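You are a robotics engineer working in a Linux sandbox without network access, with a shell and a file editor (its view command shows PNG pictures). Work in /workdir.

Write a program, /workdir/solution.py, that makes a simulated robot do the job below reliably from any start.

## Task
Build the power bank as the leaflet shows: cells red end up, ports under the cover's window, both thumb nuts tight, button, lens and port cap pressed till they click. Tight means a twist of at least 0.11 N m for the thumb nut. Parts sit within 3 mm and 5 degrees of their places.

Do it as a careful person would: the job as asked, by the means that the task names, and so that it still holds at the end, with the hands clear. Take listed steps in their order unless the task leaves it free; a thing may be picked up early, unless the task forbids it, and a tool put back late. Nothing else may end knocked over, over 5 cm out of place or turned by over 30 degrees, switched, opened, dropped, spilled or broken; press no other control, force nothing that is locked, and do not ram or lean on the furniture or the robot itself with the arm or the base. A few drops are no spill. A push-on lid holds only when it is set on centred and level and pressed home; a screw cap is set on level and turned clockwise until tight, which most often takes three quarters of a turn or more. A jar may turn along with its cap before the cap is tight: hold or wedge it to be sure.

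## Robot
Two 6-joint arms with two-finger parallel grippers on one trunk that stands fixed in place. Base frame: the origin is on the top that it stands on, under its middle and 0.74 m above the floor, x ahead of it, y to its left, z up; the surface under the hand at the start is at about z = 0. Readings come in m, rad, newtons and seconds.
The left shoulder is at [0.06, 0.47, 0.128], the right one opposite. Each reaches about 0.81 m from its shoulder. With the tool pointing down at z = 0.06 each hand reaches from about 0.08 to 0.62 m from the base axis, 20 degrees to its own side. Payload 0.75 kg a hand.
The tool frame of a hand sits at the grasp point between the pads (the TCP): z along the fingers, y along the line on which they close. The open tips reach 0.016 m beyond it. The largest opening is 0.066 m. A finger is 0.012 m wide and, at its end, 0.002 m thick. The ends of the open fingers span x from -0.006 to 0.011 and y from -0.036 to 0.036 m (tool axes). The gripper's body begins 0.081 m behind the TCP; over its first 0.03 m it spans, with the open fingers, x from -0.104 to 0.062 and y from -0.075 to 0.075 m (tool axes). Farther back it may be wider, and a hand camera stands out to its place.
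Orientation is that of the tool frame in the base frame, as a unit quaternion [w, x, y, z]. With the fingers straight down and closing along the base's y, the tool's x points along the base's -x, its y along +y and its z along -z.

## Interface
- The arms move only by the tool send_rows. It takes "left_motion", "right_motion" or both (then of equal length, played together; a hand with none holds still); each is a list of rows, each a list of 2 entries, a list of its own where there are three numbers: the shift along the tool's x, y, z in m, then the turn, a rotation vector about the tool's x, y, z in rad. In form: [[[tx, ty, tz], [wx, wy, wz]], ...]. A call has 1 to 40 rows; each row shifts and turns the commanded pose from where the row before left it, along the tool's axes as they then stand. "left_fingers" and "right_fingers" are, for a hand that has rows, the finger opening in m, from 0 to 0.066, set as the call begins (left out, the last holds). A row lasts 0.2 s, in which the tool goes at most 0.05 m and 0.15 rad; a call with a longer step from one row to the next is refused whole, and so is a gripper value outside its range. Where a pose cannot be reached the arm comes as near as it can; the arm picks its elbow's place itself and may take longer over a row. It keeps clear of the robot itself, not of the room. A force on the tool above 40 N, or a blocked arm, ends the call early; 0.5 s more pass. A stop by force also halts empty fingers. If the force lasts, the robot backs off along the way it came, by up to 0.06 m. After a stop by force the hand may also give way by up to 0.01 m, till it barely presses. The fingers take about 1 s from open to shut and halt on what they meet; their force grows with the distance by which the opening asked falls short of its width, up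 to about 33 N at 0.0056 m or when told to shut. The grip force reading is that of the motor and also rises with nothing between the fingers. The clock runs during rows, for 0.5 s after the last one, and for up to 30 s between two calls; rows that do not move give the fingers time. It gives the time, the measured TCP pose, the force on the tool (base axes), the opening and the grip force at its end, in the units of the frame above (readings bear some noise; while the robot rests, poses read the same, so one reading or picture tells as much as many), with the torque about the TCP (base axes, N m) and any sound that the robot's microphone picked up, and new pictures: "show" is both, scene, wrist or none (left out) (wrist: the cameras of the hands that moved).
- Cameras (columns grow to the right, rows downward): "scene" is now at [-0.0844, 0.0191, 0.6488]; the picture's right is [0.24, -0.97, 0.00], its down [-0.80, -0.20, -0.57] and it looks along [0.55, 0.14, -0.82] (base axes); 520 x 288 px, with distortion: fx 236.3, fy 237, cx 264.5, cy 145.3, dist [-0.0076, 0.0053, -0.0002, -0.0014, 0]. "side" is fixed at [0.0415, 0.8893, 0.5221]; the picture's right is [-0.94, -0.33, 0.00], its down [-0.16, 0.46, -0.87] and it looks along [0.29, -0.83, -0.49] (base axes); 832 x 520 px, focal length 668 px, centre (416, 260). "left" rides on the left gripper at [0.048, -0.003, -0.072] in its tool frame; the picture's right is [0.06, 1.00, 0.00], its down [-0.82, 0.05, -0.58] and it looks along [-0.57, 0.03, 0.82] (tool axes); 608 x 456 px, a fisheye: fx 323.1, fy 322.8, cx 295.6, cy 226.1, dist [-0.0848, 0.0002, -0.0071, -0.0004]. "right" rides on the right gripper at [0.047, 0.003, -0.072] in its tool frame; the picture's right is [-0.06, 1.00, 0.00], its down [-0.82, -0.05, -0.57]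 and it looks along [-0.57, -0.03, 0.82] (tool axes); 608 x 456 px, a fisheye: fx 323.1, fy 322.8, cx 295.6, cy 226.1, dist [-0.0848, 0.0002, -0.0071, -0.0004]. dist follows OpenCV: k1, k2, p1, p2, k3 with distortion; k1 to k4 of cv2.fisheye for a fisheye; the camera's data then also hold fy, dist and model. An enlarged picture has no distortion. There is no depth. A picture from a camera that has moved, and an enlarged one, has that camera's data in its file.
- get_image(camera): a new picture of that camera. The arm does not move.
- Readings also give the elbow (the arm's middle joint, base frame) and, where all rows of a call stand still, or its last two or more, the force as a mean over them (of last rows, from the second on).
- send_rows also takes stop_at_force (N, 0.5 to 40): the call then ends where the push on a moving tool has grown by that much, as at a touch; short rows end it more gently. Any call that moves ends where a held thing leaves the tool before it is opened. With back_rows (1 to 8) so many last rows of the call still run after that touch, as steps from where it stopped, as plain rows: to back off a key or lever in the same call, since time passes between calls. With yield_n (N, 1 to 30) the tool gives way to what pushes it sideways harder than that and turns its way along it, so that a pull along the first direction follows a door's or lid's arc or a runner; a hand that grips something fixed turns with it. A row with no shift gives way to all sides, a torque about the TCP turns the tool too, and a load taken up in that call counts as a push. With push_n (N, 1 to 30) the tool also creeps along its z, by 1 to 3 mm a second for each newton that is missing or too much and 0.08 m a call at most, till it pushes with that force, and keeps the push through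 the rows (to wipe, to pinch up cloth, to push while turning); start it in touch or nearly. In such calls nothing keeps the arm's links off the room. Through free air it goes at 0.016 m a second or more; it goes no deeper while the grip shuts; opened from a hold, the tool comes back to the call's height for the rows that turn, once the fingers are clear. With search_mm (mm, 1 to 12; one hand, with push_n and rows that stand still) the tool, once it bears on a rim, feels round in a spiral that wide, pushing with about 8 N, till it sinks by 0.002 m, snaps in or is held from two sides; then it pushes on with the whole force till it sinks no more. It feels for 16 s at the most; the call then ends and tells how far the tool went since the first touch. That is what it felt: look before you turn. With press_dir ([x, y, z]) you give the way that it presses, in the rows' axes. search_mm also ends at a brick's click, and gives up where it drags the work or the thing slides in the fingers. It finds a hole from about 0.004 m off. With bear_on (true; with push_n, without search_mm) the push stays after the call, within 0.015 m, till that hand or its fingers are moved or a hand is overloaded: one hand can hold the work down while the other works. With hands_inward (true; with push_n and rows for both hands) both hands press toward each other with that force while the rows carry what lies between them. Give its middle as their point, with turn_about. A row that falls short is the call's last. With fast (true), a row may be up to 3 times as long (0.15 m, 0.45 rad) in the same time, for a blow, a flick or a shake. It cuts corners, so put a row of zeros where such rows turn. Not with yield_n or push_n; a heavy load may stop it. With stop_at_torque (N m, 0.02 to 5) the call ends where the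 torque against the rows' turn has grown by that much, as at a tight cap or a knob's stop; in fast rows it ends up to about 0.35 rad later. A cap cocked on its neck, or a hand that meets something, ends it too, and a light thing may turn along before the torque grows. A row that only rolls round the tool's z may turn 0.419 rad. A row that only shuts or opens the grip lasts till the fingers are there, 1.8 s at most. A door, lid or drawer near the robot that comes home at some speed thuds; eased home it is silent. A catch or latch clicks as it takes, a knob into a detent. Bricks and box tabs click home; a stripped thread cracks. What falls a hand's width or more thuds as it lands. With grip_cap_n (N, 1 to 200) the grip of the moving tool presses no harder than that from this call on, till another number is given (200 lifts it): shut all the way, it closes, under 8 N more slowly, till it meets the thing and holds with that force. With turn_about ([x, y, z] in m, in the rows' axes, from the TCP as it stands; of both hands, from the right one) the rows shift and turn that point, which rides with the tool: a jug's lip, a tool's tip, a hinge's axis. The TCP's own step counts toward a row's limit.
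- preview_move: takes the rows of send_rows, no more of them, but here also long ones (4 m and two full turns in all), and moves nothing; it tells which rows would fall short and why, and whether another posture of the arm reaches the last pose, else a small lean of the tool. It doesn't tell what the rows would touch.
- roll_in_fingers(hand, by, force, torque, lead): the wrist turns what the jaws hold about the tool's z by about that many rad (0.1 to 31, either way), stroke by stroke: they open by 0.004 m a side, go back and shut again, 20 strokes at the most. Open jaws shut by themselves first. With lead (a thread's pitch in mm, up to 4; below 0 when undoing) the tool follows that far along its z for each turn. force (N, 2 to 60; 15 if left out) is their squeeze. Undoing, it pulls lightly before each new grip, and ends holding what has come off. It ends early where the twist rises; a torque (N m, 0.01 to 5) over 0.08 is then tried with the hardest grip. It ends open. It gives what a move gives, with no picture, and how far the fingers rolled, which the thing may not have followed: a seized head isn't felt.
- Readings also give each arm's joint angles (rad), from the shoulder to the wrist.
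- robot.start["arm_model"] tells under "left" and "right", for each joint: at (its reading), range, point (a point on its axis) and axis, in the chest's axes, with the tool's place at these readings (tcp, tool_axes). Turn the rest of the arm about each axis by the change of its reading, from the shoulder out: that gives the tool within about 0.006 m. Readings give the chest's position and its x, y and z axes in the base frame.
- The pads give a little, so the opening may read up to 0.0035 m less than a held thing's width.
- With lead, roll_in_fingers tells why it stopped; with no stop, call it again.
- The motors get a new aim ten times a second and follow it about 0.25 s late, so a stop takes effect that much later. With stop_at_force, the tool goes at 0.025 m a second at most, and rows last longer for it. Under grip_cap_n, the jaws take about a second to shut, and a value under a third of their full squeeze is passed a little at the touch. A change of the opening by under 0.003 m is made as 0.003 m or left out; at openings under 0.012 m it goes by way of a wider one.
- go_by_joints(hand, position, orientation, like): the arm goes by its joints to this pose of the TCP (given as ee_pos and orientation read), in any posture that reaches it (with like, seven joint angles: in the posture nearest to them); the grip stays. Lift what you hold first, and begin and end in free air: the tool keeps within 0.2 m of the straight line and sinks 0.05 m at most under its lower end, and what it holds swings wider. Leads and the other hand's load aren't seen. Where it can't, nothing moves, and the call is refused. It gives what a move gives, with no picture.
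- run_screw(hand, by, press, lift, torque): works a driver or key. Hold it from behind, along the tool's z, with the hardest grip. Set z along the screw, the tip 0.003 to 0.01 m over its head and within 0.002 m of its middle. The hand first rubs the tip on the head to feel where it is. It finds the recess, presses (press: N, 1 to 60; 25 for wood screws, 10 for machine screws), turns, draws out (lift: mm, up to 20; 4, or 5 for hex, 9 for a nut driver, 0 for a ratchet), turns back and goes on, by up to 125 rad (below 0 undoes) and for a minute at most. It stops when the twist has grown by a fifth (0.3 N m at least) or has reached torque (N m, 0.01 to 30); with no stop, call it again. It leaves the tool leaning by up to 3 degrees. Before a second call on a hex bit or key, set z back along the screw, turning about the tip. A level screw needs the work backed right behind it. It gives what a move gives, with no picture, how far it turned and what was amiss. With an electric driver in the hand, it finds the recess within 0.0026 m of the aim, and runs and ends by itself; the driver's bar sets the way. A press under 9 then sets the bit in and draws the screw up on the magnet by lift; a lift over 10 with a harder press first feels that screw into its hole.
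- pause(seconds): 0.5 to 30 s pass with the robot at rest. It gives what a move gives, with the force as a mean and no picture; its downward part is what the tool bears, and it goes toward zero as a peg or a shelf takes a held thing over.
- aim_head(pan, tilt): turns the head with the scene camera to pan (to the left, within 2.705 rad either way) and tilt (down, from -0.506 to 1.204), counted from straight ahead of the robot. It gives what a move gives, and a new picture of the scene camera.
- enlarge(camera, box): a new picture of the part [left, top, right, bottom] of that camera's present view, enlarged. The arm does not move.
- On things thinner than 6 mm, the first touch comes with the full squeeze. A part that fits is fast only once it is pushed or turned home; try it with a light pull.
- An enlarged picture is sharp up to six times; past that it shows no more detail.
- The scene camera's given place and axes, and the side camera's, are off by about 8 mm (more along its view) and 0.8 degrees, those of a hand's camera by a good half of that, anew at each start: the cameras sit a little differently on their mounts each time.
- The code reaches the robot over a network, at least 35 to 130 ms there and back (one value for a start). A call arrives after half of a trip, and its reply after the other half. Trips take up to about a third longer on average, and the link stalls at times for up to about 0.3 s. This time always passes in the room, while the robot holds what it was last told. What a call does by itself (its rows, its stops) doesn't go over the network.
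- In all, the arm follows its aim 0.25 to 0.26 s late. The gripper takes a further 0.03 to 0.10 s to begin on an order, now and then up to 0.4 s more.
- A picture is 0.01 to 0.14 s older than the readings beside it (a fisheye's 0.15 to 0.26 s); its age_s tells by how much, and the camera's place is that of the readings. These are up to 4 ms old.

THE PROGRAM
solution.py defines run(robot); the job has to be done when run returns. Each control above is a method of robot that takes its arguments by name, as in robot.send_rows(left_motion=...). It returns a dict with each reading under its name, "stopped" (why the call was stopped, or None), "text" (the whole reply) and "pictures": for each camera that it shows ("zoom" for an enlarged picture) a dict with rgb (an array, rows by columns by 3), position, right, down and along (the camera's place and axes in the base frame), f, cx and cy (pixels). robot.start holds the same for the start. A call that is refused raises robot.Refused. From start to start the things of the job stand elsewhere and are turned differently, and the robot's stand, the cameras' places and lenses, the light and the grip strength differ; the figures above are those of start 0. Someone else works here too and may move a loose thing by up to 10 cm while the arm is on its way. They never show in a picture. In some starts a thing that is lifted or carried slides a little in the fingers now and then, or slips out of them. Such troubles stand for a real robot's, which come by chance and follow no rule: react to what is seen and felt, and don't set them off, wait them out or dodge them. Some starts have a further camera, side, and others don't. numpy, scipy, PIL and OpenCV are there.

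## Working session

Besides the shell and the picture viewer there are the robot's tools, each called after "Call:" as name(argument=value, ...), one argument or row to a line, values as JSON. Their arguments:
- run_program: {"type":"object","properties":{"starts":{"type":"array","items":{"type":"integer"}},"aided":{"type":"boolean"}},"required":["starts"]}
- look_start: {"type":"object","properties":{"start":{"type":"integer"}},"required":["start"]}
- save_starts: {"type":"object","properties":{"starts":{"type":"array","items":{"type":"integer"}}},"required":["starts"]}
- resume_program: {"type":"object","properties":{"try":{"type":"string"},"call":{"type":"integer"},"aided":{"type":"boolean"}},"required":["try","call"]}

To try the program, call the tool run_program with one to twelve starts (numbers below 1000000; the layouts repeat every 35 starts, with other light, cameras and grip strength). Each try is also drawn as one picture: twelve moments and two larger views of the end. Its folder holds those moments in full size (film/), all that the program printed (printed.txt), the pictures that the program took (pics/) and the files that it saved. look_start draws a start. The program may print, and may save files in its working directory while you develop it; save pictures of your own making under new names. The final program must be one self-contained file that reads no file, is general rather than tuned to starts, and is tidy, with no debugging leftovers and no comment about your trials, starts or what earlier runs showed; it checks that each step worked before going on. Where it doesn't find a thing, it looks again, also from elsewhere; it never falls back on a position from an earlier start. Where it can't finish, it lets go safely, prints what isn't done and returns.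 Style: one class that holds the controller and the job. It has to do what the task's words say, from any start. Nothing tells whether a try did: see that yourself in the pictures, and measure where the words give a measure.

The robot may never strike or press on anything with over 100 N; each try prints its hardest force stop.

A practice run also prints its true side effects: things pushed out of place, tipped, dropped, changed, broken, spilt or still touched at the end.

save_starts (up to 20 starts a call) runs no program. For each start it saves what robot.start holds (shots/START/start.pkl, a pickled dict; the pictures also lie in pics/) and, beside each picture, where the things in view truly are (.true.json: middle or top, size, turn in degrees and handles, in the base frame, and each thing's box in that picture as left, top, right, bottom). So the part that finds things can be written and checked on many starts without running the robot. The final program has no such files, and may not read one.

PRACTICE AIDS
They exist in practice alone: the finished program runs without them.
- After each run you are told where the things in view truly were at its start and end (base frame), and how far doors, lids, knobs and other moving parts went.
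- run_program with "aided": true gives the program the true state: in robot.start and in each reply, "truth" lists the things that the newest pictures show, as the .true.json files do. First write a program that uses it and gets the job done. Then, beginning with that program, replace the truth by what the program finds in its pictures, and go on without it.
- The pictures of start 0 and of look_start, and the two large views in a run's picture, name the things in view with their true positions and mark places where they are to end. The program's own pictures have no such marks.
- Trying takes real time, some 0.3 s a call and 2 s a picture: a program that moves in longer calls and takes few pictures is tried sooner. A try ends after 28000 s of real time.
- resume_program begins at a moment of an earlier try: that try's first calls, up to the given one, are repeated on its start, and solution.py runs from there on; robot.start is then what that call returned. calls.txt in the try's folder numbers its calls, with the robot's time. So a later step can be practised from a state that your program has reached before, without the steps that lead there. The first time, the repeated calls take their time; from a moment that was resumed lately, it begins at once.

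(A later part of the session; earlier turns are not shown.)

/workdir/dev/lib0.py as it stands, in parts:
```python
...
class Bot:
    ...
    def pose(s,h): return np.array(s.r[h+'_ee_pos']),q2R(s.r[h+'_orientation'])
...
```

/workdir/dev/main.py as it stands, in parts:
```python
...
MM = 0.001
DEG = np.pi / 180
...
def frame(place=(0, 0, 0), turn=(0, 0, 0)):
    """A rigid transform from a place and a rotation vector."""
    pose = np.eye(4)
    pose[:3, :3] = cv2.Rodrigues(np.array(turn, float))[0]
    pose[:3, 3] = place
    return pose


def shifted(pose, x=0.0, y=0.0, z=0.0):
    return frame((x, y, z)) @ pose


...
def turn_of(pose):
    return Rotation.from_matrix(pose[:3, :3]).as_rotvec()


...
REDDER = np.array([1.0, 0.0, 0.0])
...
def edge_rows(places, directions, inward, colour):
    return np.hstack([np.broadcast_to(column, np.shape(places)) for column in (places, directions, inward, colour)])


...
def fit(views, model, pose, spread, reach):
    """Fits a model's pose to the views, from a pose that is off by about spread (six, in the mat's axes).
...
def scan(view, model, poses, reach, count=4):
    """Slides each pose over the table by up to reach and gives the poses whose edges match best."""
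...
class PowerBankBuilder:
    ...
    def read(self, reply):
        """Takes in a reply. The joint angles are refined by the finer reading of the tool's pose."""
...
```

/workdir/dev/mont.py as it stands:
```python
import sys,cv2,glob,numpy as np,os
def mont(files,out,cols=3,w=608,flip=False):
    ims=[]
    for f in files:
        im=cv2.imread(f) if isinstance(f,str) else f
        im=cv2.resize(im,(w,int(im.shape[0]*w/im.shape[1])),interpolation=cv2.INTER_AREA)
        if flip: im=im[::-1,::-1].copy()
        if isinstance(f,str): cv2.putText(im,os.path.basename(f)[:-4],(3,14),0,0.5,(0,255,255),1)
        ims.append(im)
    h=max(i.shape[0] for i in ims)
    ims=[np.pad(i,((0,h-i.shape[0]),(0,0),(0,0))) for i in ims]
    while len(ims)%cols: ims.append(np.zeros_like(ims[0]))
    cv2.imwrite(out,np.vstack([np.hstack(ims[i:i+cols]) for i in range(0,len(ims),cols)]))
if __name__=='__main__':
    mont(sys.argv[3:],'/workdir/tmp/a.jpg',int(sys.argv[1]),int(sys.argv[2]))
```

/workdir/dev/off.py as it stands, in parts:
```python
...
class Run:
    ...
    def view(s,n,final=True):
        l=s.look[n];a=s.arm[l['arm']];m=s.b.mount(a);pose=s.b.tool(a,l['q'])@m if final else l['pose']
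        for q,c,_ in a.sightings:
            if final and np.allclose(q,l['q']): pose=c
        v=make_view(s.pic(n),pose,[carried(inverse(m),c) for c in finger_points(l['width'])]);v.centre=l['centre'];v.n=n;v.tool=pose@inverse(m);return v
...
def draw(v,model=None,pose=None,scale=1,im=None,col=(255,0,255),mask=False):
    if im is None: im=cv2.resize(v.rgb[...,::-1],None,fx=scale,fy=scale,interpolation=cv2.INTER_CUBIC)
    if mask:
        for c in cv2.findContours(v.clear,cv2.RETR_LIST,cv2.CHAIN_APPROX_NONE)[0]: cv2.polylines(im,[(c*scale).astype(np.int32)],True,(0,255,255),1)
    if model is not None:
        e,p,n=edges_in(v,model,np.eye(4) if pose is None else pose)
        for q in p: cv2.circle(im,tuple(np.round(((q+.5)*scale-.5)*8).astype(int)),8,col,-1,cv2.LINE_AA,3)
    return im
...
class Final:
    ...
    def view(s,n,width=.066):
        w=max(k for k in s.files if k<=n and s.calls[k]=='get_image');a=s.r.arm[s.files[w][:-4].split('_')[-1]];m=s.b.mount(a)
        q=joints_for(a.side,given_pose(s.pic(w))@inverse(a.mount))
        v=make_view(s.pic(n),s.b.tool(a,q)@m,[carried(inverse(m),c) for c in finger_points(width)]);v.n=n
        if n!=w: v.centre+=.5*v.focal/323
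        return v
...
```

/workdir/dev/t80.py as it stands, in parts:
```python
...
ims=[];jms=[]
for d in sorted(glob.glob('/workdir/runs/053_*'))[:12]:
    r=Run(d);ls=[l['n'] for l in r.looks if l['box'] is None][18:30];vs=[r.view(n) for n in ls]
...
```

View /workdir/tmp/a.jpg

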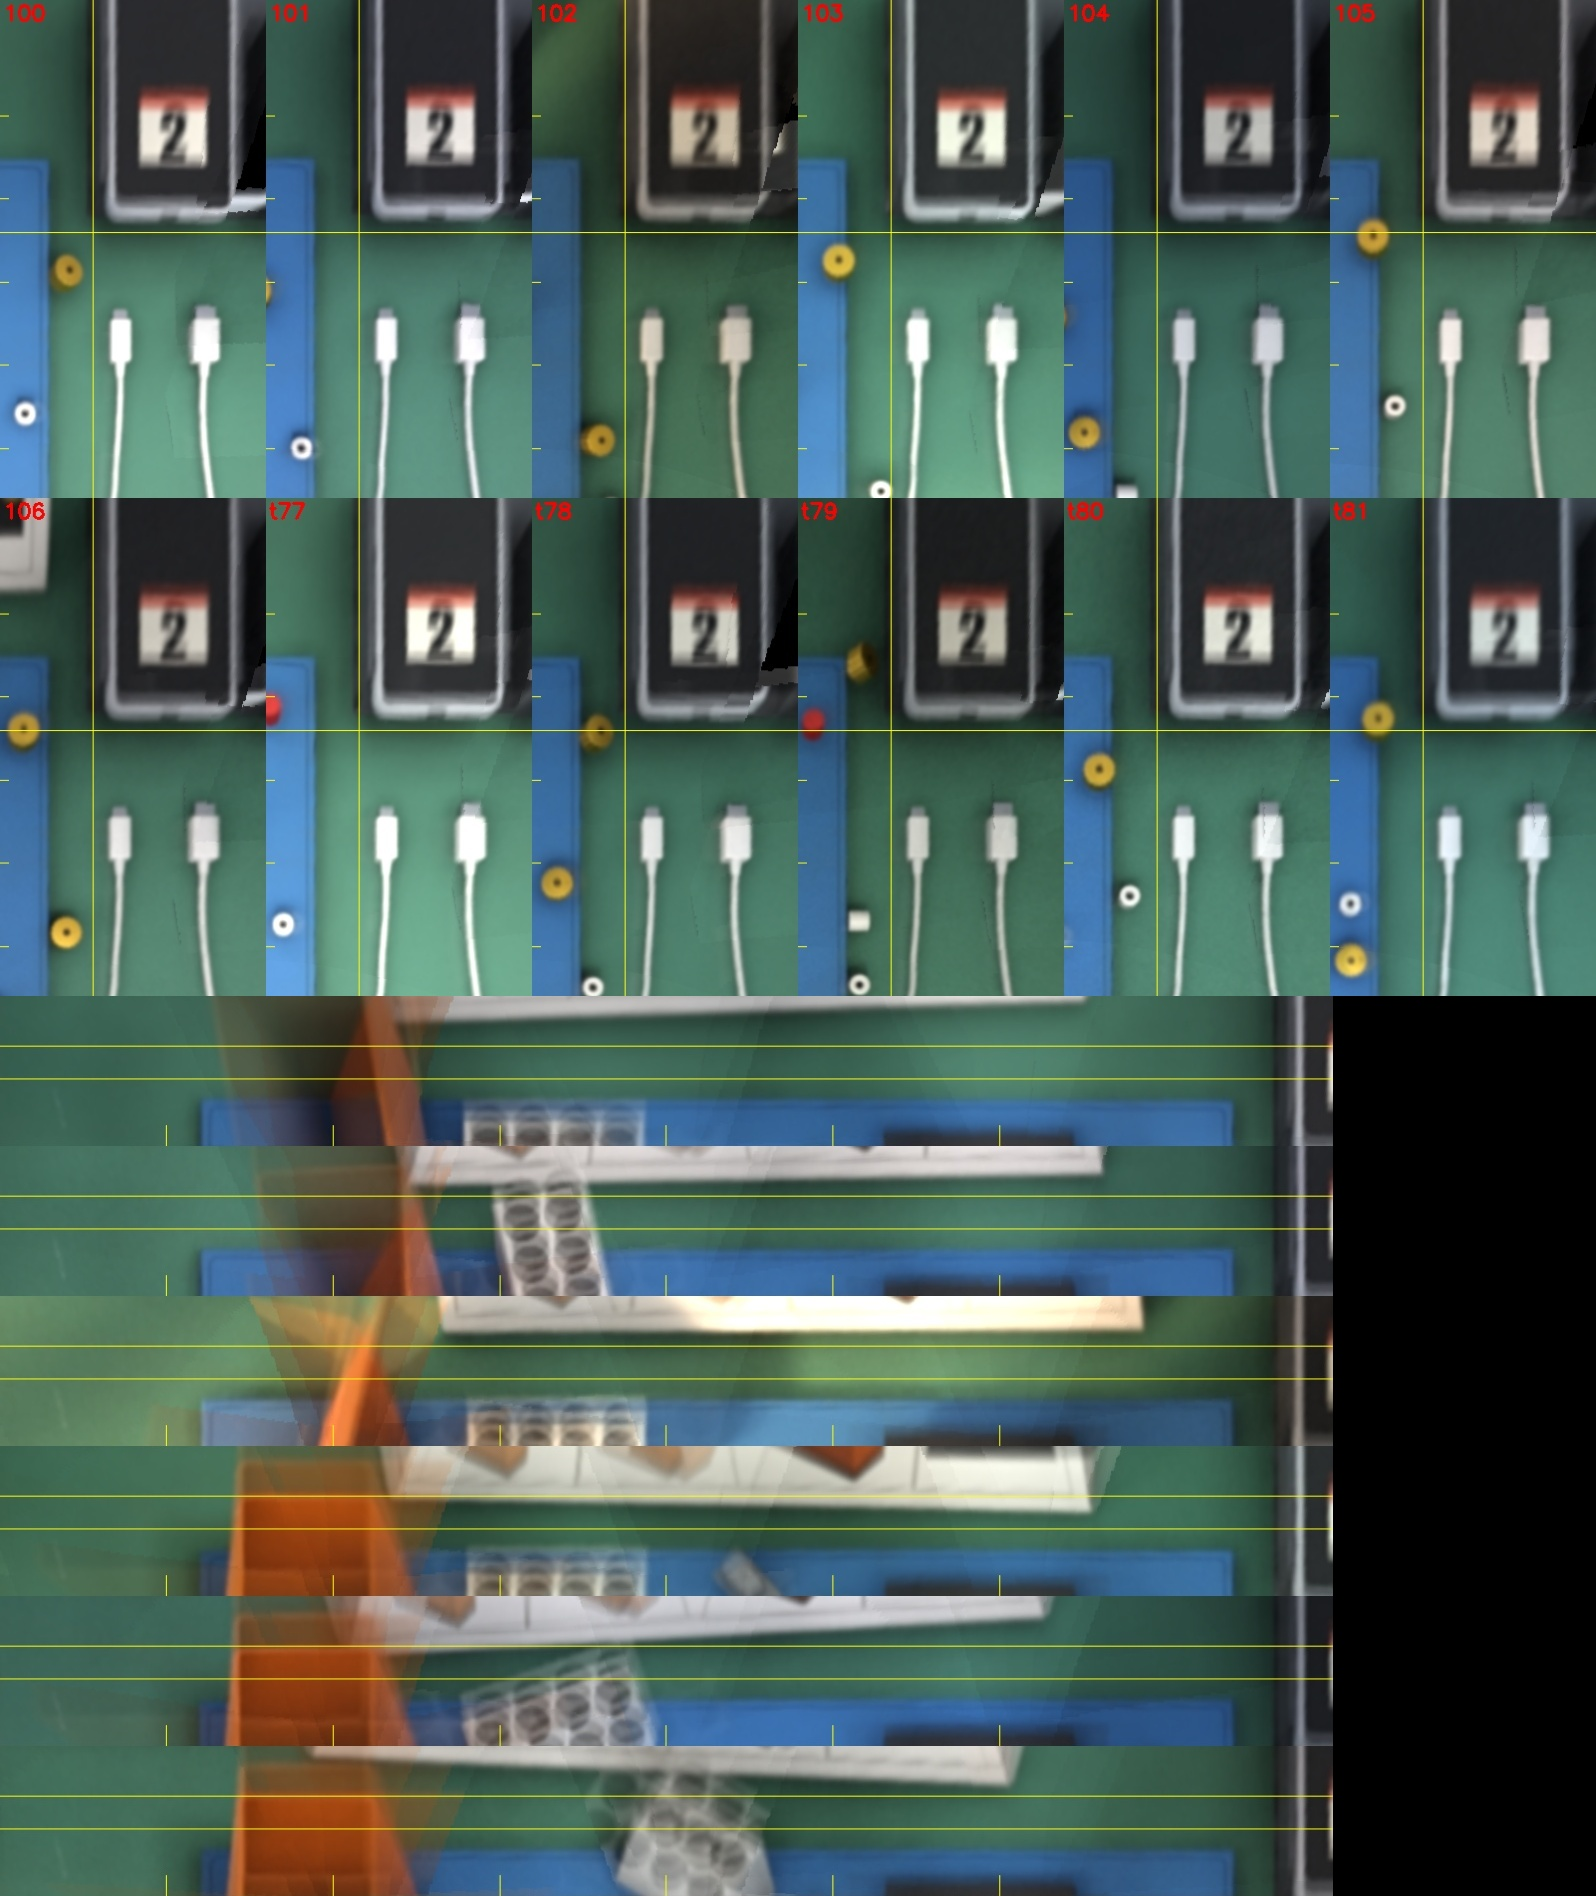

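```bash
cd /workdir/dev; cat > t81.py <<'E'
from off import *
import re
for d in sorted(glob.glob('/workdir/runs/04[4-6]_*')+glob.glob('/workdir/runs/05[136]_*')):
    L=open(d+'/log.txt').read().split('\n')
    for i,l in enumerate(L):
        if 'MISHAP it slipped' in l:
            pl=[x for x in L[:i] if ' PLAN ' in x][-1];sv=next(x for x in L[i:] if ' survey ' in x);old=[x for x in L[:i] if ' survey ' in x][-1]
            P=lambda s:[(m[1],np.array([float(m[k]) for k in(2,3,4)]),m[5]) for m in re.finditer(r'(?:survey |; )([a-z ]+) (-?\d+) (-?\d+) (-?\d+) y-?\d+ t(\d+)',s)]
            new=[(k,p.tolist(),t) for k,p,t in P(sv) if not any(k==k2 and np.linalg.norm(p-p2)<5 for k2,p2,_ in P(old))]
            print(d[14:],' '.join(pl.split()[2:5]),re.findall(r'\[.*?\]',pl)[0],'->',new)
E
python3 t81.py; cat > t82.py <<'E'
from off import *
# leaflet outline
def model(lean,w=.21,h=.3):
    def m(eye):
        ys=np.linspace(-w+.01,w-.01,40);up=np.array([np.sin(lean),0,np.cos(lean)]);hs=np.linspace(.01,h,25)[:,None]*up
        return np.vstack([edge_rows(np.c_[0*ys,ys,0*ys],(0,1,0),up,REDDER)]+[edge_rows(hs+(0,s*w,0),up,(0,-s,0),REDDER) for s in(1,-1)])
    return m
ims=[]
for d in sorted(glob.glob('/workdir/runs/053_*'))[:4]:
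    r=Run(d);ls=[l['n'] for l in r.looks if l['box'] is None][18:30];vs=[r.view(n) for n in ls]
    m=model(28*DEG,h=.12);ps=scan(vs[4],lambda e:m(e)[:40],[frame((.525,.15,0),(0,0,a*DEG)) for a in(-3,-1.5,0,1.5,3)],.03,1)
    f=fit(vs,lambda e:m(e)[5:35],ps[0],(.005,1e-4,.005,1e-4,1e-4,.03),4*MM);print(1000*f.pose[:3,3],turn_of(f.pose)/DEG,f.share)
    best=max((fit(vs,lambda e:m(e),shifted(f.pose,y=y),(.001,.01,.001,1e-4,.2,.003),8*MM) for y in np.arange(-.05,.05,.01)),key=lambda g:g.share);print('  ',1000*best.pose[:3,3],turn_of(best.pose)/DEG,best.share)
    ims+=[draw(vs[k],m,best.pose) for k in(1,7)]
mont(ims,'/workdir/tmp/a.jpg',4,400)
E
python3 t82.py
```

```text
044_start59 left case fit [412.96 405.26   8.  ] -> []
044_start87 left cell fit [360.62 408.68   8.  ] -> [('cell', [359.0, 409.0, 40.0], '0'), ('thumb nut', [416.0, -104.0, 14.0], '0')]
045_start58 left cell fit [248.18 289.5    8.  ] -> []
051_start98 left cage fit [445.83 288.83   8.  ] -> [('cage', [427.0, 278.0, 28.0], '0')]
051_start98 left cell fit [247.89 339.76   8.  ] -> []
051_start99 right button shift [ 471.71 -150.07    6.42] -> []
053_start105 left cell fit [248.23 289.8    8.  ] -> []
053_start78 left cell fit [300.03 289.66   8.  ] -> []
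056_start123457 left cell fit [248.04 289.95   8.  ] -> []
056_start7025 left cell fit [248.28 289.82   8.  ] -> [('cell', [215.0, 319.0, 17.0], '90')]
056_start7025 left cell shift [222.75 534.91   8.89] -> [('cell', [283.0, 570.0, 9.0], '90')]
056_start7025 left cell fit [400.1  289.83   8.  ] -> [('cell', [400.0, 289.0, 40.0], '0')]
056_start7025 left cell fit [400.37 289.34   8.  ] -> []
[535.85 146.49   0.76] [-0.   -0.    1.84] 0.993006993006993
   [533.32 158.12   2.96] [0.01 0.77 1.83] 0.8826185101580135
[522.46 150.     3.13] [-0.   -0.    0.89] 0.9338842975206612
   [521.85 147.62   3.86] [0.01 1.88 0.91] 0.9295039164490861
[524.87 142.52  -0.66] [0.   0.   0.17] 0.8731343283582089
   [524.79 123.82  -0.53] [-0.   -1.76  0.22] 0.8110236220472441
[507.67 148.16   2.43] [ 0.   -0.   -1.09] 0.9421487603305785
   [506.93 154.56   3.39] [-0.01  1.75 -1.06] 0.8997613365155132
```

```bash
cd /workdir; ls; wc -l src/*.py; cat src/a_geom.py
```

```text
dev
pics
runs
shots
solution.py
src
start0
tmp
  460 src/a_geom.py
  364 src/b_kit.py
  333 src/c_ctl.py
   76 src/d_find.py
  142 src/e_plan.py
  398 src/f_hand.py
 1773 total
"""Builds the power bank of the leaflet with two soft arms and their hand cameras.

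All places are in the frame of the kit's mat (z up, the long sides along y). The
head camera finds the mat roughly; each hand camera then calibrates its own arm
against the mat. Every part is found by its colour and measured by fitting its
edges, once where it lies and once more in the hand.
"""
from contextlib import suppress
from itertools import zip_longest
from types import SimpleNamespace

import cv2
import numpy as np
from scipy.spatial import KDTree
from scipy.spatial.transform import Rotation

MM = 0.001
DEG = np.pi / 180
UP = np.array([0.0, 0.0, 1.0])
AROUND = np.r_[np.eye(3), -np.eye(3)]

# ---------------------------------------------------------------- frames


def frame(place=(0, 0, 0), turn=(0, 0, 0)):
    """A rigid transform from a place and a rotation vector."""
    pose = np.eye(4)
    pose[:3, :3] = cv2.Rodrigues(np.array(turn, float))[0]
    pose[:3, 3] = place
    return pose


def shifted(pose, x=0.0, y=0.0, z=0.0):
    return frame((x, y, z)) @ pose


def inverse(pose):
    out = np.eye(4)
    out[:3, :3] = pose[:3, :3].T
    out[:3, 3] = -out[:3, :3] @ pose[:3, 3]
    return out


def turn_of(pose):
    return Rotation.from_matrix(pose[:3, :3]).as_rotvec()


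def yaw_of(pose):
    return np.arctan2(pose[1, 0] - pose[0, 1], pose[0, 0] + pose[1, 1])


def tilt_of(pose):
    return np.arccos(np.clip(pose[2, 2], -1, 1))


def gap(start, end):
    """The shift and the turn from one pose to another, in the axes they are given in."""
    return np.r_[end[:3, 3] - start[:3, 3], turn_of(end[:3, :3] @ start[:3, :3].T)]


def step(start, end):
    """The same in the axes of the first pose."""
    return gap(np.eye(4), inverse(start) @ end)


def between(start, end, part):
    shift, turn = np.split(gap(start, end) * part, 2)
    pose = frame(turn=turn) @ start
    pose[:3, 3] = start[:3, 3] + shift
    return pose


def carried(pose, points):
    return np.asarray(points) @ pose[:3, :3].T + pose[:3, 3]


def slopes(function, values):
    """The pose that a function gives and its derivative by each of the values."""
    pose = function(values)
    columns = [gap(pose, function(values + 1e-6 * unit)) for unit in np.eye(len(values))]
    return pose, np.array(columns).T / 1e-6


def tool_pose(place, yaw, lean=0.0, tip=0.0):
    """Fingers down. At yaw 0 the camera is on the -x side; a lean lowers it."""
    return frame(place, (0, 0, yaw)) @ frame(turn=(0, np.pi - lean, 0)) @ frame(turn=(tip, 0, 0))


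# ---------------------------------------------------------------- the arms

SHOULDER = np.array([0.06, 0.47, 0.1268])
UPPER_ARM = (0.05955, 0.0, 0.3)
FOREARM, HAND = 0.3, 0.1985
JOINT_LOW = np.array([-2.9, -1.7, 0.25, -2.8, 0.25, -2.95])
JOINT_HIGH = np.array([2.9, 1.15, 3.0, 2.8, 2.15, 2.95])
OPEN = 0.066
PAD = np.array([0.0025, 0.0, 0.011])      # where the fingers touch what they hold, in the tool frame
FINGER_CORNERS = np.array([(x, y, z) for z, xs, ys in ((16.5, (-4.5, 9.5), (0, 2.8)), (-28, (-24, 25), (2.5, 22)),
                                                       (-50, (-29, 30), (3.5, 27))) for x in xs for y in ys]) * MM
HAND_CORNERS = np.array([(x, y, z) for xs, ys, z in (((0.03, 0.064), 0.02, -0.068), ((-0.104, 0.062), 0.075, -0.081))
                         for x in xs for y in (ys, -ys)])


def forward(side, q):
    """The tool's pose in the robot's base frame at six joint angles. Side is 1 for left and -1 for right."""
    pose = frame(SHOULDER * (1, side, 1), (0, 0, -side * q[0])) @ frame(turn=(0, q[1], 0))
    pose = pose @ frame(UPPER_ARM, (0, q[2], 0)) @ frame((0, 0, FOREARM), (0, 0, -side * q[3]))
    return pose @ frame(turn=(0, q[4], 0)) @ frame((0, 0, HAND), (0, 0, -side * q[5]))


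def joints_for(side, pose):
    """The reverse: the joint angles, with the elbow up."""
    wrist = pose[:3, 3] - HAND * pose[:3, 2] - SHOULDER * (1, side, 1)
    upper, kink = np.linalg.norm(UPPER_ARM), np.arctan2(UPPER_ARM[0], UPPER_ARM[2])
    bend = np.arccos(np.clip((wrist @ wrist - upper ** 2 - FOREARM ** 2) / (2 * upper * FOREARM), -1, 1))
    heading = np.arctan2(wrist[1], wrist[0])
    shoulder = (np.arctan2(np.hypot(wrist[0], wrist[1]), wrist[2]) - kink
                - np.arctan2(FOREARM * np.sin(bend), upper + FOREARM * np.cos(bend)))
    forearm = frame(turn=(0, 0, heading)) @ frame(turn=(0, shoulder + bend + kink, 0))
    rest = forearm[:3, :3].T @ pose[:3, :3]
    return np.array([-side * heading, shoulder, bend + kink, -side * np.arctan2(rest[1, 2], rest[0, 2]),
                     np.arccos(np.clip(rest[2, 2], -1, 1)), -side * np.arctan2(rest[2, 1], -rest[2, 0])])


def friction_lag(side, q, way):
    """How far each joint stays behind its aim after moving the given way (-1, 0 or 1)."""
    radius = np.linalg.norm((forward(side, q)[:3, 3] - SHOULDER * (1, side, 1))[:2])
    width = np.array([0.003, 0.003 + 0.038 * radius, 0.008, 0.0025, 0.004, 0.0035])
    return way * width - (0, 0.052 * radius, 0.007, 0, 0, 0)


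def finger_points(opening):
    """The corners of the two fingers, in the tool frame."""
    corners = FINGER_CORNERS + (0, opening / 2, 0)
    return corners, corners * (1, -1, 1)


def foot_clearance(side, q, opening):
    """How much farther the hand is from its arm's foot than the robot demands."""
    spheres = [(0, 0, 0.03), (0, opening / 2, -0.049), (0, -opening / 2, -0.049), (-0.007, 0, -0.114)]
    points = carried(forward(side, q), spheres)
    return (np.linalg.norm(points - (0.052, side * SHOULDER[1], 0.039), axis=1) - (0.126, 0.159, 0.159, 0.194)).min()


def hand_distance(points, narrowest, widest):
    """How far points in the tool frame are from the hand, as its fingers go between two openings."""
    x, y, back = points[:, 0], np.abs(points[:, 1]), 0.0165 - points[:, 2]
    fingers = np.max([-back, 0.92 * (np.abs(x - PAD[0]) - 0.007 - np.minimum(0.42 * back, 0.023)),
                      narrowest / 2 - y, 0.92 * (y - widest / 2 - 0.0028 - 0.43 * back)], axis=0)
    camera = np.max([0.0845 - back, np.abs(x - 0.047) - 0.017, y - 0.02], axis=0)
    body = np.max([0.0975 - back, np.abs(x + 0.021) - 0.083, y - 0.075], axis=0)
    return np.min([fingers, camera, body], axis=0)


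# ---------------------------------------------------------------- cameras


def make_view(picture, pose, hidden=()):
    """A picture with its lens and pose. Hidden holds corner sets, in the camera's frame, of what blocks it."""
    model = picture.get("model")
    view = SimpleNamespace(
        pose=pose, any_step=0.0, model=model, dist=picture.get("dist"), rgb=np.asarray(picture["rgb"], np.uint8),
        focal=np.array([picture["f"], picture.get("fy", picture["f"])]),
        centre=np.array([picture["cx"], picture["cy"]], float))
    view.smooth = cv2.GaussianBlur(view.rgb.astype(np.float32), (0, 0), 0.7)
    view.clear = np.zeros(view.rgb.shape[:2], np.uint8)
    view.clear[3:-3, 3:-3] = 1
    if model == "fisheye":
        rows, columns = np.indices(view.clear.shape)
        view.clear[np.hypot(columns - view.centre[0], rows - view.centre[1]) > 0.92 * view.focal[0]] = 0
    for corners in hidden:
        hide(view, corners)
    return view


def hide(view, corners):
    """Masks out what lies behind the hull of these points of the camera's frame."""
    corners = corners[corners[:, 2] > 0.01]
    if len(corners) > 2:
        order = cv2.convexHull((corners[:, :2] / corners[:, 2:]).astype(np.float32), returnPoints=False)[:, 0]
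        border = np.linspace(corners[order], corners[np.roll(order, -1)], 8, endpoint=False, axis=1).reshape(-1, 3)
        cv2.fillPoly(view.clear, [np.clip(pixels(view, border, np.eye(4)), -9999, 9999).astype(np.int32)], 0)


def conceal(views, points):
    for view in views:
        hide(view, carried(inverse(view.pose), points))


def given_pose(picture):
    pose = frame(picture["position"])
    axes = np.array([picture["right"], picture["down"], picture["along"]]).T
    pose[:3, :3] = Rotation.from_matrix(axes).as_matrix()
    return pose


def pixels(view, points, pose=None):
    """Where points appear in a view."""
    local = carried(inverse(view.pose if pose is None else pose), points)
    if view.model == "fisheye":
        off_axis = np.maximum(np.hypot(local[..., 0], local[..., 1]), 1e-9)
        angle = np.minimum(np.arctan2(off_axis, local[..., 2]), 1.3)
        flat = local[..., :2] * (angle * np.polyval([*view.dist[::-1], 1], angle ** 2) / off_axis)[..., None]
    else:
        flat = local[..., :2] / np.maximum(local[..., 2:], 1e-3)
        if view.model == "radial":
            flat = flat * np.polyval([*view.dist[1::-1], 1], np.minimum((flat ** 2).sum(-1, keepdims=True), 4))
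    return flat * view.focal + view.centre


def sample(image, spots, blend=cv2.INTER_LINEAR):
    grid = spots.reshape(len(spots), -1, 2).astype(np.float32)
    return cv2.remap(image, grid, None, blend).reshape(spots.shape[:-1] + image.shape[2:])


def in_sight(view, spots):
    return sample(view.clear, spots, cv2.INTER_NEAREST) > 0


# ---------------------------------------------------------------- edges
# An edge sample is a row of twelve: its place, its direction, the way to the inside,
# and the colour by which the inside exceeds the outside.

BRIGHT = np.array([0.33, 0.33, 0.33])
REDDER = np.array([1.0, 0.0, 0.0])
WARM = np.array([0.7, 0.0, -0.7])
RED = np.array([0.7, -0.7, 0.0])
GREEN = np.array([0.0, 0.7, -0.7])
BLACK = np.array([0.0, -0.5, -0.8])


def edge_rows(places, directions, inward, colour):
    return np.hstack([np.broadcast_to(column, np.shape(places)) for column in (places, directions, inward, colour)])


def circle(radius, count=24, centre=(0, 0)):
    """A plan outline: points and their outward normals."""
    angles = (np.arange(count) + 0.5) * 2 * np.pi / count
    outward = np.c_[np.cos(angles), np.sin(angles), np.zeros(count)]
    return radius * outward + (*centre, 0), outward


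def rectangle(half_x, half_y, spacing=3 * MM, centre=(0, 0), corner=1 * MM):
    points, normals = [], []
    for outward, reach, half in (((1, 0), half_x, half_y), ((0, 1), half_y, half_x),
                                 ((-1, 0), half_x, half_y), ((0, -1), half_y, half_x)):
        for along in np.linspace(corner - half, half - corner, max(2, int(2 * half / spacing))):
            points.append((outward[0] * reach - outward[1] * along, outward[1] * reach + outward[0] * along, 0))
            normals.append((*outward, 0))
    return np.array(points) + (*centre, 0), np.array(normals, float)


def rim(outline, height, colour):
    """The edge samples of a level outline."""
    points, outward = outline
    return edge_rows(points + height * UP, np.cross(UP, outward), -outward, colour)


def silhouette(outline, bottom, top, colour, eye, fillet=0.0):
    """The upper and lower border of an upright prism with rounded edges, as the eye sees it."""
    points, outward = outline
    out, borders = ((eye - points) * outward).sum(1), []
    for height, way in ((top, 1), (bottom, -1)):
        over = way * (eye[2] - height)
        slant = np.arctan2(np.abs(out), abs(over))[:, None]
        edges = rim(outline, height, colour)
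        edges[:, :3] += fillet * ((np.cos(slant) - 1) * outward + way * (np.sin(slant) - 1) * UP)
        edges[:, 6:9] -= way * UP
        borders.append(edges[(out > 0) != (over > 0)])
    return np.vstack(borders)


def flanks(radius, bottom, top, colour, eye, count=12, centre=(0, 0)):
    """The two sides of an upright cylinder, as the eye sees them."""
    toward = eye[:2] - centre
    distance = np.linalg.norm(toward)
    if distance < 1.5 * radius:
        return np.zeros((0, 12))
    angles = np.arctan2(toward[1], toward[0]) + np.arccos(radius / distance) * np.repeat((1, -1), count)
    outward = np.c_[np.cos(angles), np.sin(angles), 0 * angles]
    heights = np.tile(np.linspace(bottom, top, count), 2)[:, None]
    return edge_rows(radius * outward + (*centre, 0) + heights * UP, UP, -outward, colour)


def cylinder(radius, bottom, top, colour, eye, fillet=0.0, centre=(0, 0)):
    count = int(np.clip((top - bottom) / (1.5 * MM), 3, 20))
    return np.vstack([silhouette(circle(radius, 32, centre), bottom, top, colour, eye, fillet),
                      flanks(radius, bottom + MM, top - MM, colour, eye, count, centre)])


def block(half_x, half_y, bottom, top, colour, eye, rounding=0.2 * MM):
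    """The outline of an upright block with rounded corners, as the eye sees it."""
    edges = [silhouette(rectangle(half_x, half_y, corner=rounding + MM), bottom, top, colour, eye)]
    for corner in ((1, 1), (1, -1), (-1, 1), (-1, -1)):
        sides = flanks(rounding, bottom + MM, top - MM, colour, eye, int((top - bottom) / (3 * MM)),
                       (np.array([half_x, half_y]) - rounding) * corner)
        edges.append(sides[np.all(sides[:, 6:8] * corner < 0, axis=1)])
    return np.vstack(edges)


def clear_of(edges, eye, radius, bottom, top):
    """The samples that the eye sees neither before nor behind an upright cylinder."""
    sight = (eye - edges[:, :3]) / np.linalg.norm(eye - edges[:, :3], axis=1, keepdims=True)
    line = edges[:, None, :3] + np.linspace(-0.02, 0.02, 41)[:, None] * sight[:, None]
    inside = (np.hypot(line[..., 0], line[..., 1]) < radius) & (line[..., 2] > bottom) & (line[..., 2] < top)
    return edges[~inside.any(axis=1)]


def past(edges, eye, half_x, half_y, height):
    """The samples that the eye sees neither before nor behind a level rectangle."""
    crossings = edges[:, :2] + (eye[:2] - edges[:, :2]) * (height - edges[:, 2:3]) / (eye[2] - edges[:, 2:3])
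    return edges[np.any(np.abs(crossings) > (half_x, half_y), axis=1)]


def placed(pose, edges):
    """Edge samples, carried to a pose."""
    turn = pose[:3, :3].T
    return np.hstack([carried(pose, edges[:, :3]), edges[:, 3:6] @ turn, edges[:, 6:9] @ turn, edges[:, 9:]])


def edges_in(view, model, pose):
    """The model's samples that the view shows, with their pixels and their inward normals there."""
    camera = inverse(pose) @ view.pose
    edges = model(camera[:3, 3])
    spots = pixels(view, edges[:, :3], camera)
    seen = in_sight(view, spots) & ((edges[:, :3] - camera[:3, 3]) @ camera[:3, 2] > 0.02)
    edges, spots = edges[seen], spots[seen]
    along = pixels(view, edges[:, :3] + 1e-4 * edges[:, 3:6], camera) - spots
    inward = pixels(view, edges[:, :3] + 1e-4 * edges[:, 6:9], camera) - spots
    normals = along[:, ::-1] * (1, -1) / (np.linalg.norm(along, axis=1, keepdims=True) + 1e-12)
    return edges, spots, normals * np.sign((normals * inward).sum(1, keepdims=True))


def nearest_steps(view, edges, spots, normals, reach):
    """For each sample, how far along its normal the picture has its colour step, and whether it has one."""
    offsets = np.arange(-np.ceil(reach) - 1.5, np.ceil(reach) + 1.6, 0.5)
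    lines = spots[:, None] + offsets[:, None] * normals[:, None]
    profile = sample(view.smooth, lines)
    change, offsets = profile[:, 4:] - profile[:, :-4], offsets[2:-2]
    rise = np.maximum((change * edges[:, None, 9:]).sum(2), view.any_step * np.linalg.norm(change, axis=2))
    weighted = np.sqrt(np.maximum(rise, 0)) * np.exp(-0.3 * (offsets / reach) ** 2)
    peak = (rise[:, 1:-1] >= rise[:, :-2]) & (rise[:, 1:-1] >= rise[:, 2:])
    best = np.argmax(weighted[:, 1:-1] * peak, axis=1) + 1
    each = np.arange(len(edges))
    before, top, after = rise[each, best - 1], rise[each, best], rise[each, best + 1]
    found = peak[each, best - 1] & (top > 5)
    return offsets[best] + 0.25 * (before - after) / np.minimum(before - 2 * top + after, -1e-6), found


def edge_misses(views, model, pose, pixel_reach, reach):
    """For the samples that have an edge within reach: how each moves with the pose, its miss and
    the reach, in pixels. Also gives the number of samples in sight."""
    found_rows, total = [np.zeros((0, 8))], 0
    for view in views:
        edges, spots, normals = edges_in(view, model, pose)
        if len(edges):
            camera = inverse(pose) @ view.pose
            distance = np.median(np.linalg.norm(edges[:, :3] - camera[:3, 3], axis=1))
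            width = pixel_reach + reach * view.focal[0] / distance
            miss, found = nearest_steps(view, edges, spots, normals, width)
            moved = pixels(view, edges[:, None, :3] + 1e-5 * np.eye(3), camera) - spots[:, None]
            slope = (moved * normals[:, None]).sum(2) / 1e-5
            found_rows.append(np.c_[slope, np.cross(edges[:, :3], slope), miss, np.full(len(miss), width)][found])
            total += len(edges)
    rows = np.vstack(found_rows)
    return rows[:, :6], rows[:, 6], rows[:, 7], total


def fit(views, model, pose, spread, reach):
    """Fits a model's pose to the views, from a pose that is off by about spread (six, in the mat's axes).

    Reach is how far off the edges may be at first. Gives the pose, the information that the pictures
    hold about it, the share of the model's samples that have an edge, and their lead over the others.
    """
    axes = np.kron(np.eye(2), pose[:3, :3])
    first, prior = pose, axes.T @ np.diag(np.asarray(spread, float) ** -2) @ axes
    for narrowing in (1, 0.7, 0.45, 0.3, 0.15, 0.05, 0):
        rows, misses, widths, _ = edge_misses(views, model, pose, 1.5, 0.15 * MM + narrowing * reach)
        change, so_far = np.zeros(6), step(first, pose)
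        for _ in range(4):
            weights = 1 / (1 + (4 * (misses - rows @ change) / widths) ** 2) / (0.3 * widths) ** 2
            information = rows.T @ (rows * weights[:, None])
            change = np.linalg.solve(information + prior, rows.T @ (weights * misses) - prior @ so_far)
        pose = pose @ frame(change[:3], change[3:])
    _, misses, widths, total = edge_misses(views, model, pose, 1.0, 0.5 * MM)
    hits = (np.abs(misses) < 0.6 * widths).sum()
    return SimpleNamespace(pose=pose, information=information, count=total,
                           share=hits / max(total, 12), lead=2 * hits - total)


def scan(view, model, poses, reach, count=4):
    """Slides each pose over the table by up to reach and gives the poses whose edges match best."""
    distance = np.linalg.norm(poses[0][:3, 3] - view.pose[:3, 3])
    pitch = max(1.5 * distance / view.focal[0], reach / 18)
    blur = pitch * view.focal[0] / distance
    image = cv2.GaussianBlur(view.smooth, (0, 0), 0.7 * blur)
    axis = np.arange(-np.ceil(reach / pitch), np.ceil(reach / pitch) + 1) * pitch
    shifts = np.array([(x, y, 0) for x in axis for y in axis])
    ranked = []
    for pose in poses:
        edges, _, normals = edges_in(view, model, pose)
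        thin = slice(None, None, 1 + len(edges) // 250)
        edges, normals = placed(pose, edges[thin]), normals[thin]
        if len(edges) < 6:
            continue
        spots = pixels(view, edges[:, None, :3] + shifts)
        across = 1.2 * blur * normals[:, None]
        rise = ((sample(image, spots + across) - sample(image, spots - across)) * edges[:, None, 9:]).sum(2)
        score = (np.tanh(rise / 25) * in_sight(view, spots)).mean(0).reshape(len(axis), -1).astype(np.float32)
        for index in np.flatnonzero(score == cv2.dilate(score, np.ones((5, 5)))):
            ranked.append((score.flat[index], shifted(pose, *shifts[index])))
    return [pose for _, pose in sorted(ranked, key=lambda entry: -entry[0])[:count]]


def grid(low, high, grain, height=0.0):
    xs, ys = np.meshgrid(np.arange(low[0], high[0], grain), np.arange(low[1], high[1], grain), indexing="ij")
    return np.dstack([xs, ys, np.full_like(xs, height)])


def mosaic(views, places):
    """The colours of places, mostly from the nearest and steepest views, and which of the places are in sight."""
    total, weights = 0.0, 0.0
    for view in views:
        spots, ray = pixels(view, places), view.pose[:3, 3] - places
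        weight = in_sight(view, spots) * (ray @ view.pose[:3, 2] < 0) * (ray[..., 2] / (ray ** 2).sum(2)) ** 3
        total, weights = total + weight[..., None] * sample(view.smooth, spots), weights + weight
    return total / (weights[..., None] + 1e-9), weights > 0


def matches(views, model, rests, floor, count):
    """Tries a model, in each of its resting poses, all over the floor (a grid of places) and gives
    the best matches of its outline, as seen from above, with the mosaic at the outline's height."""
    grain, margin, size = floor[1, 0, 0] - floor[0, 0, 0], 55, floor.shape[:2]
    gradients, rises = {}, {}
    best, chosen = np.zeros(size, np.float32), np.zeros(size, int)
    for index, rest in enumerate(rests):
        edges = placed(rest, model(carried(inverse(rest), UP)))
        edges = edges[np.abs(edges[:, 5]) < 0.7]
        edges = edges[::1 + len(edges) // 130]
        level = round(np.median(edges[:, 2]) / (4 * MM))
        if level not in gradients:
            colours, shown = mosaic(views, floor + 4 * MM * level * UP)
            inside = cv2.erode(shown.astype(np.uint8), np.ones((3, 3)))[..., None]
            gradients[level] = [slope * inside for slope in np.gradient(colours, axis=(0, 1))]
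        score = np.zeros(size, np.float32)
        normals = np.cross(edges[:, 3:6], UP)
        normals *= np.sign((normals * edges[:, 6:9]).sum(1, keepdims=True))
        headings = np.round(np.arctan2(normals[:, 1], normals[:, 0]) / (np.pi / 8)) % 16 * np.pi / 8
        for (i, j), heading, colour in zip(np.round(edges[:, :2] / grain).astype(int) + margin, headings, edges[:, 9:]):
            key = level, heading, tuple(colour)
            if key not in rises:
                rise = (np.cos(heading) * gradients[level][0] + np.sin(heading) * gradients[level][1]) @ colour
                rises[key] = np.pad(np.tanh(rise / 12).astype(np.float32), margin)
            score += rises[key][i:i + size[0], j:j + size[1]]
        score /= len(edges)
        chosen[score > best] = index
        best = np.maximum(best, score)
    peaks = np.argwhere((best == cv2.dilate(best, np.ones((9, 9)))) & (best > 0.1))
    peaks = peaks[np.argsort(-best[tuple(peaks.T)])[:count]]
    return [(best[i, j], shifted(rests[chosen[i, j]], *floor[i, j])) for i, j in peaks]
```

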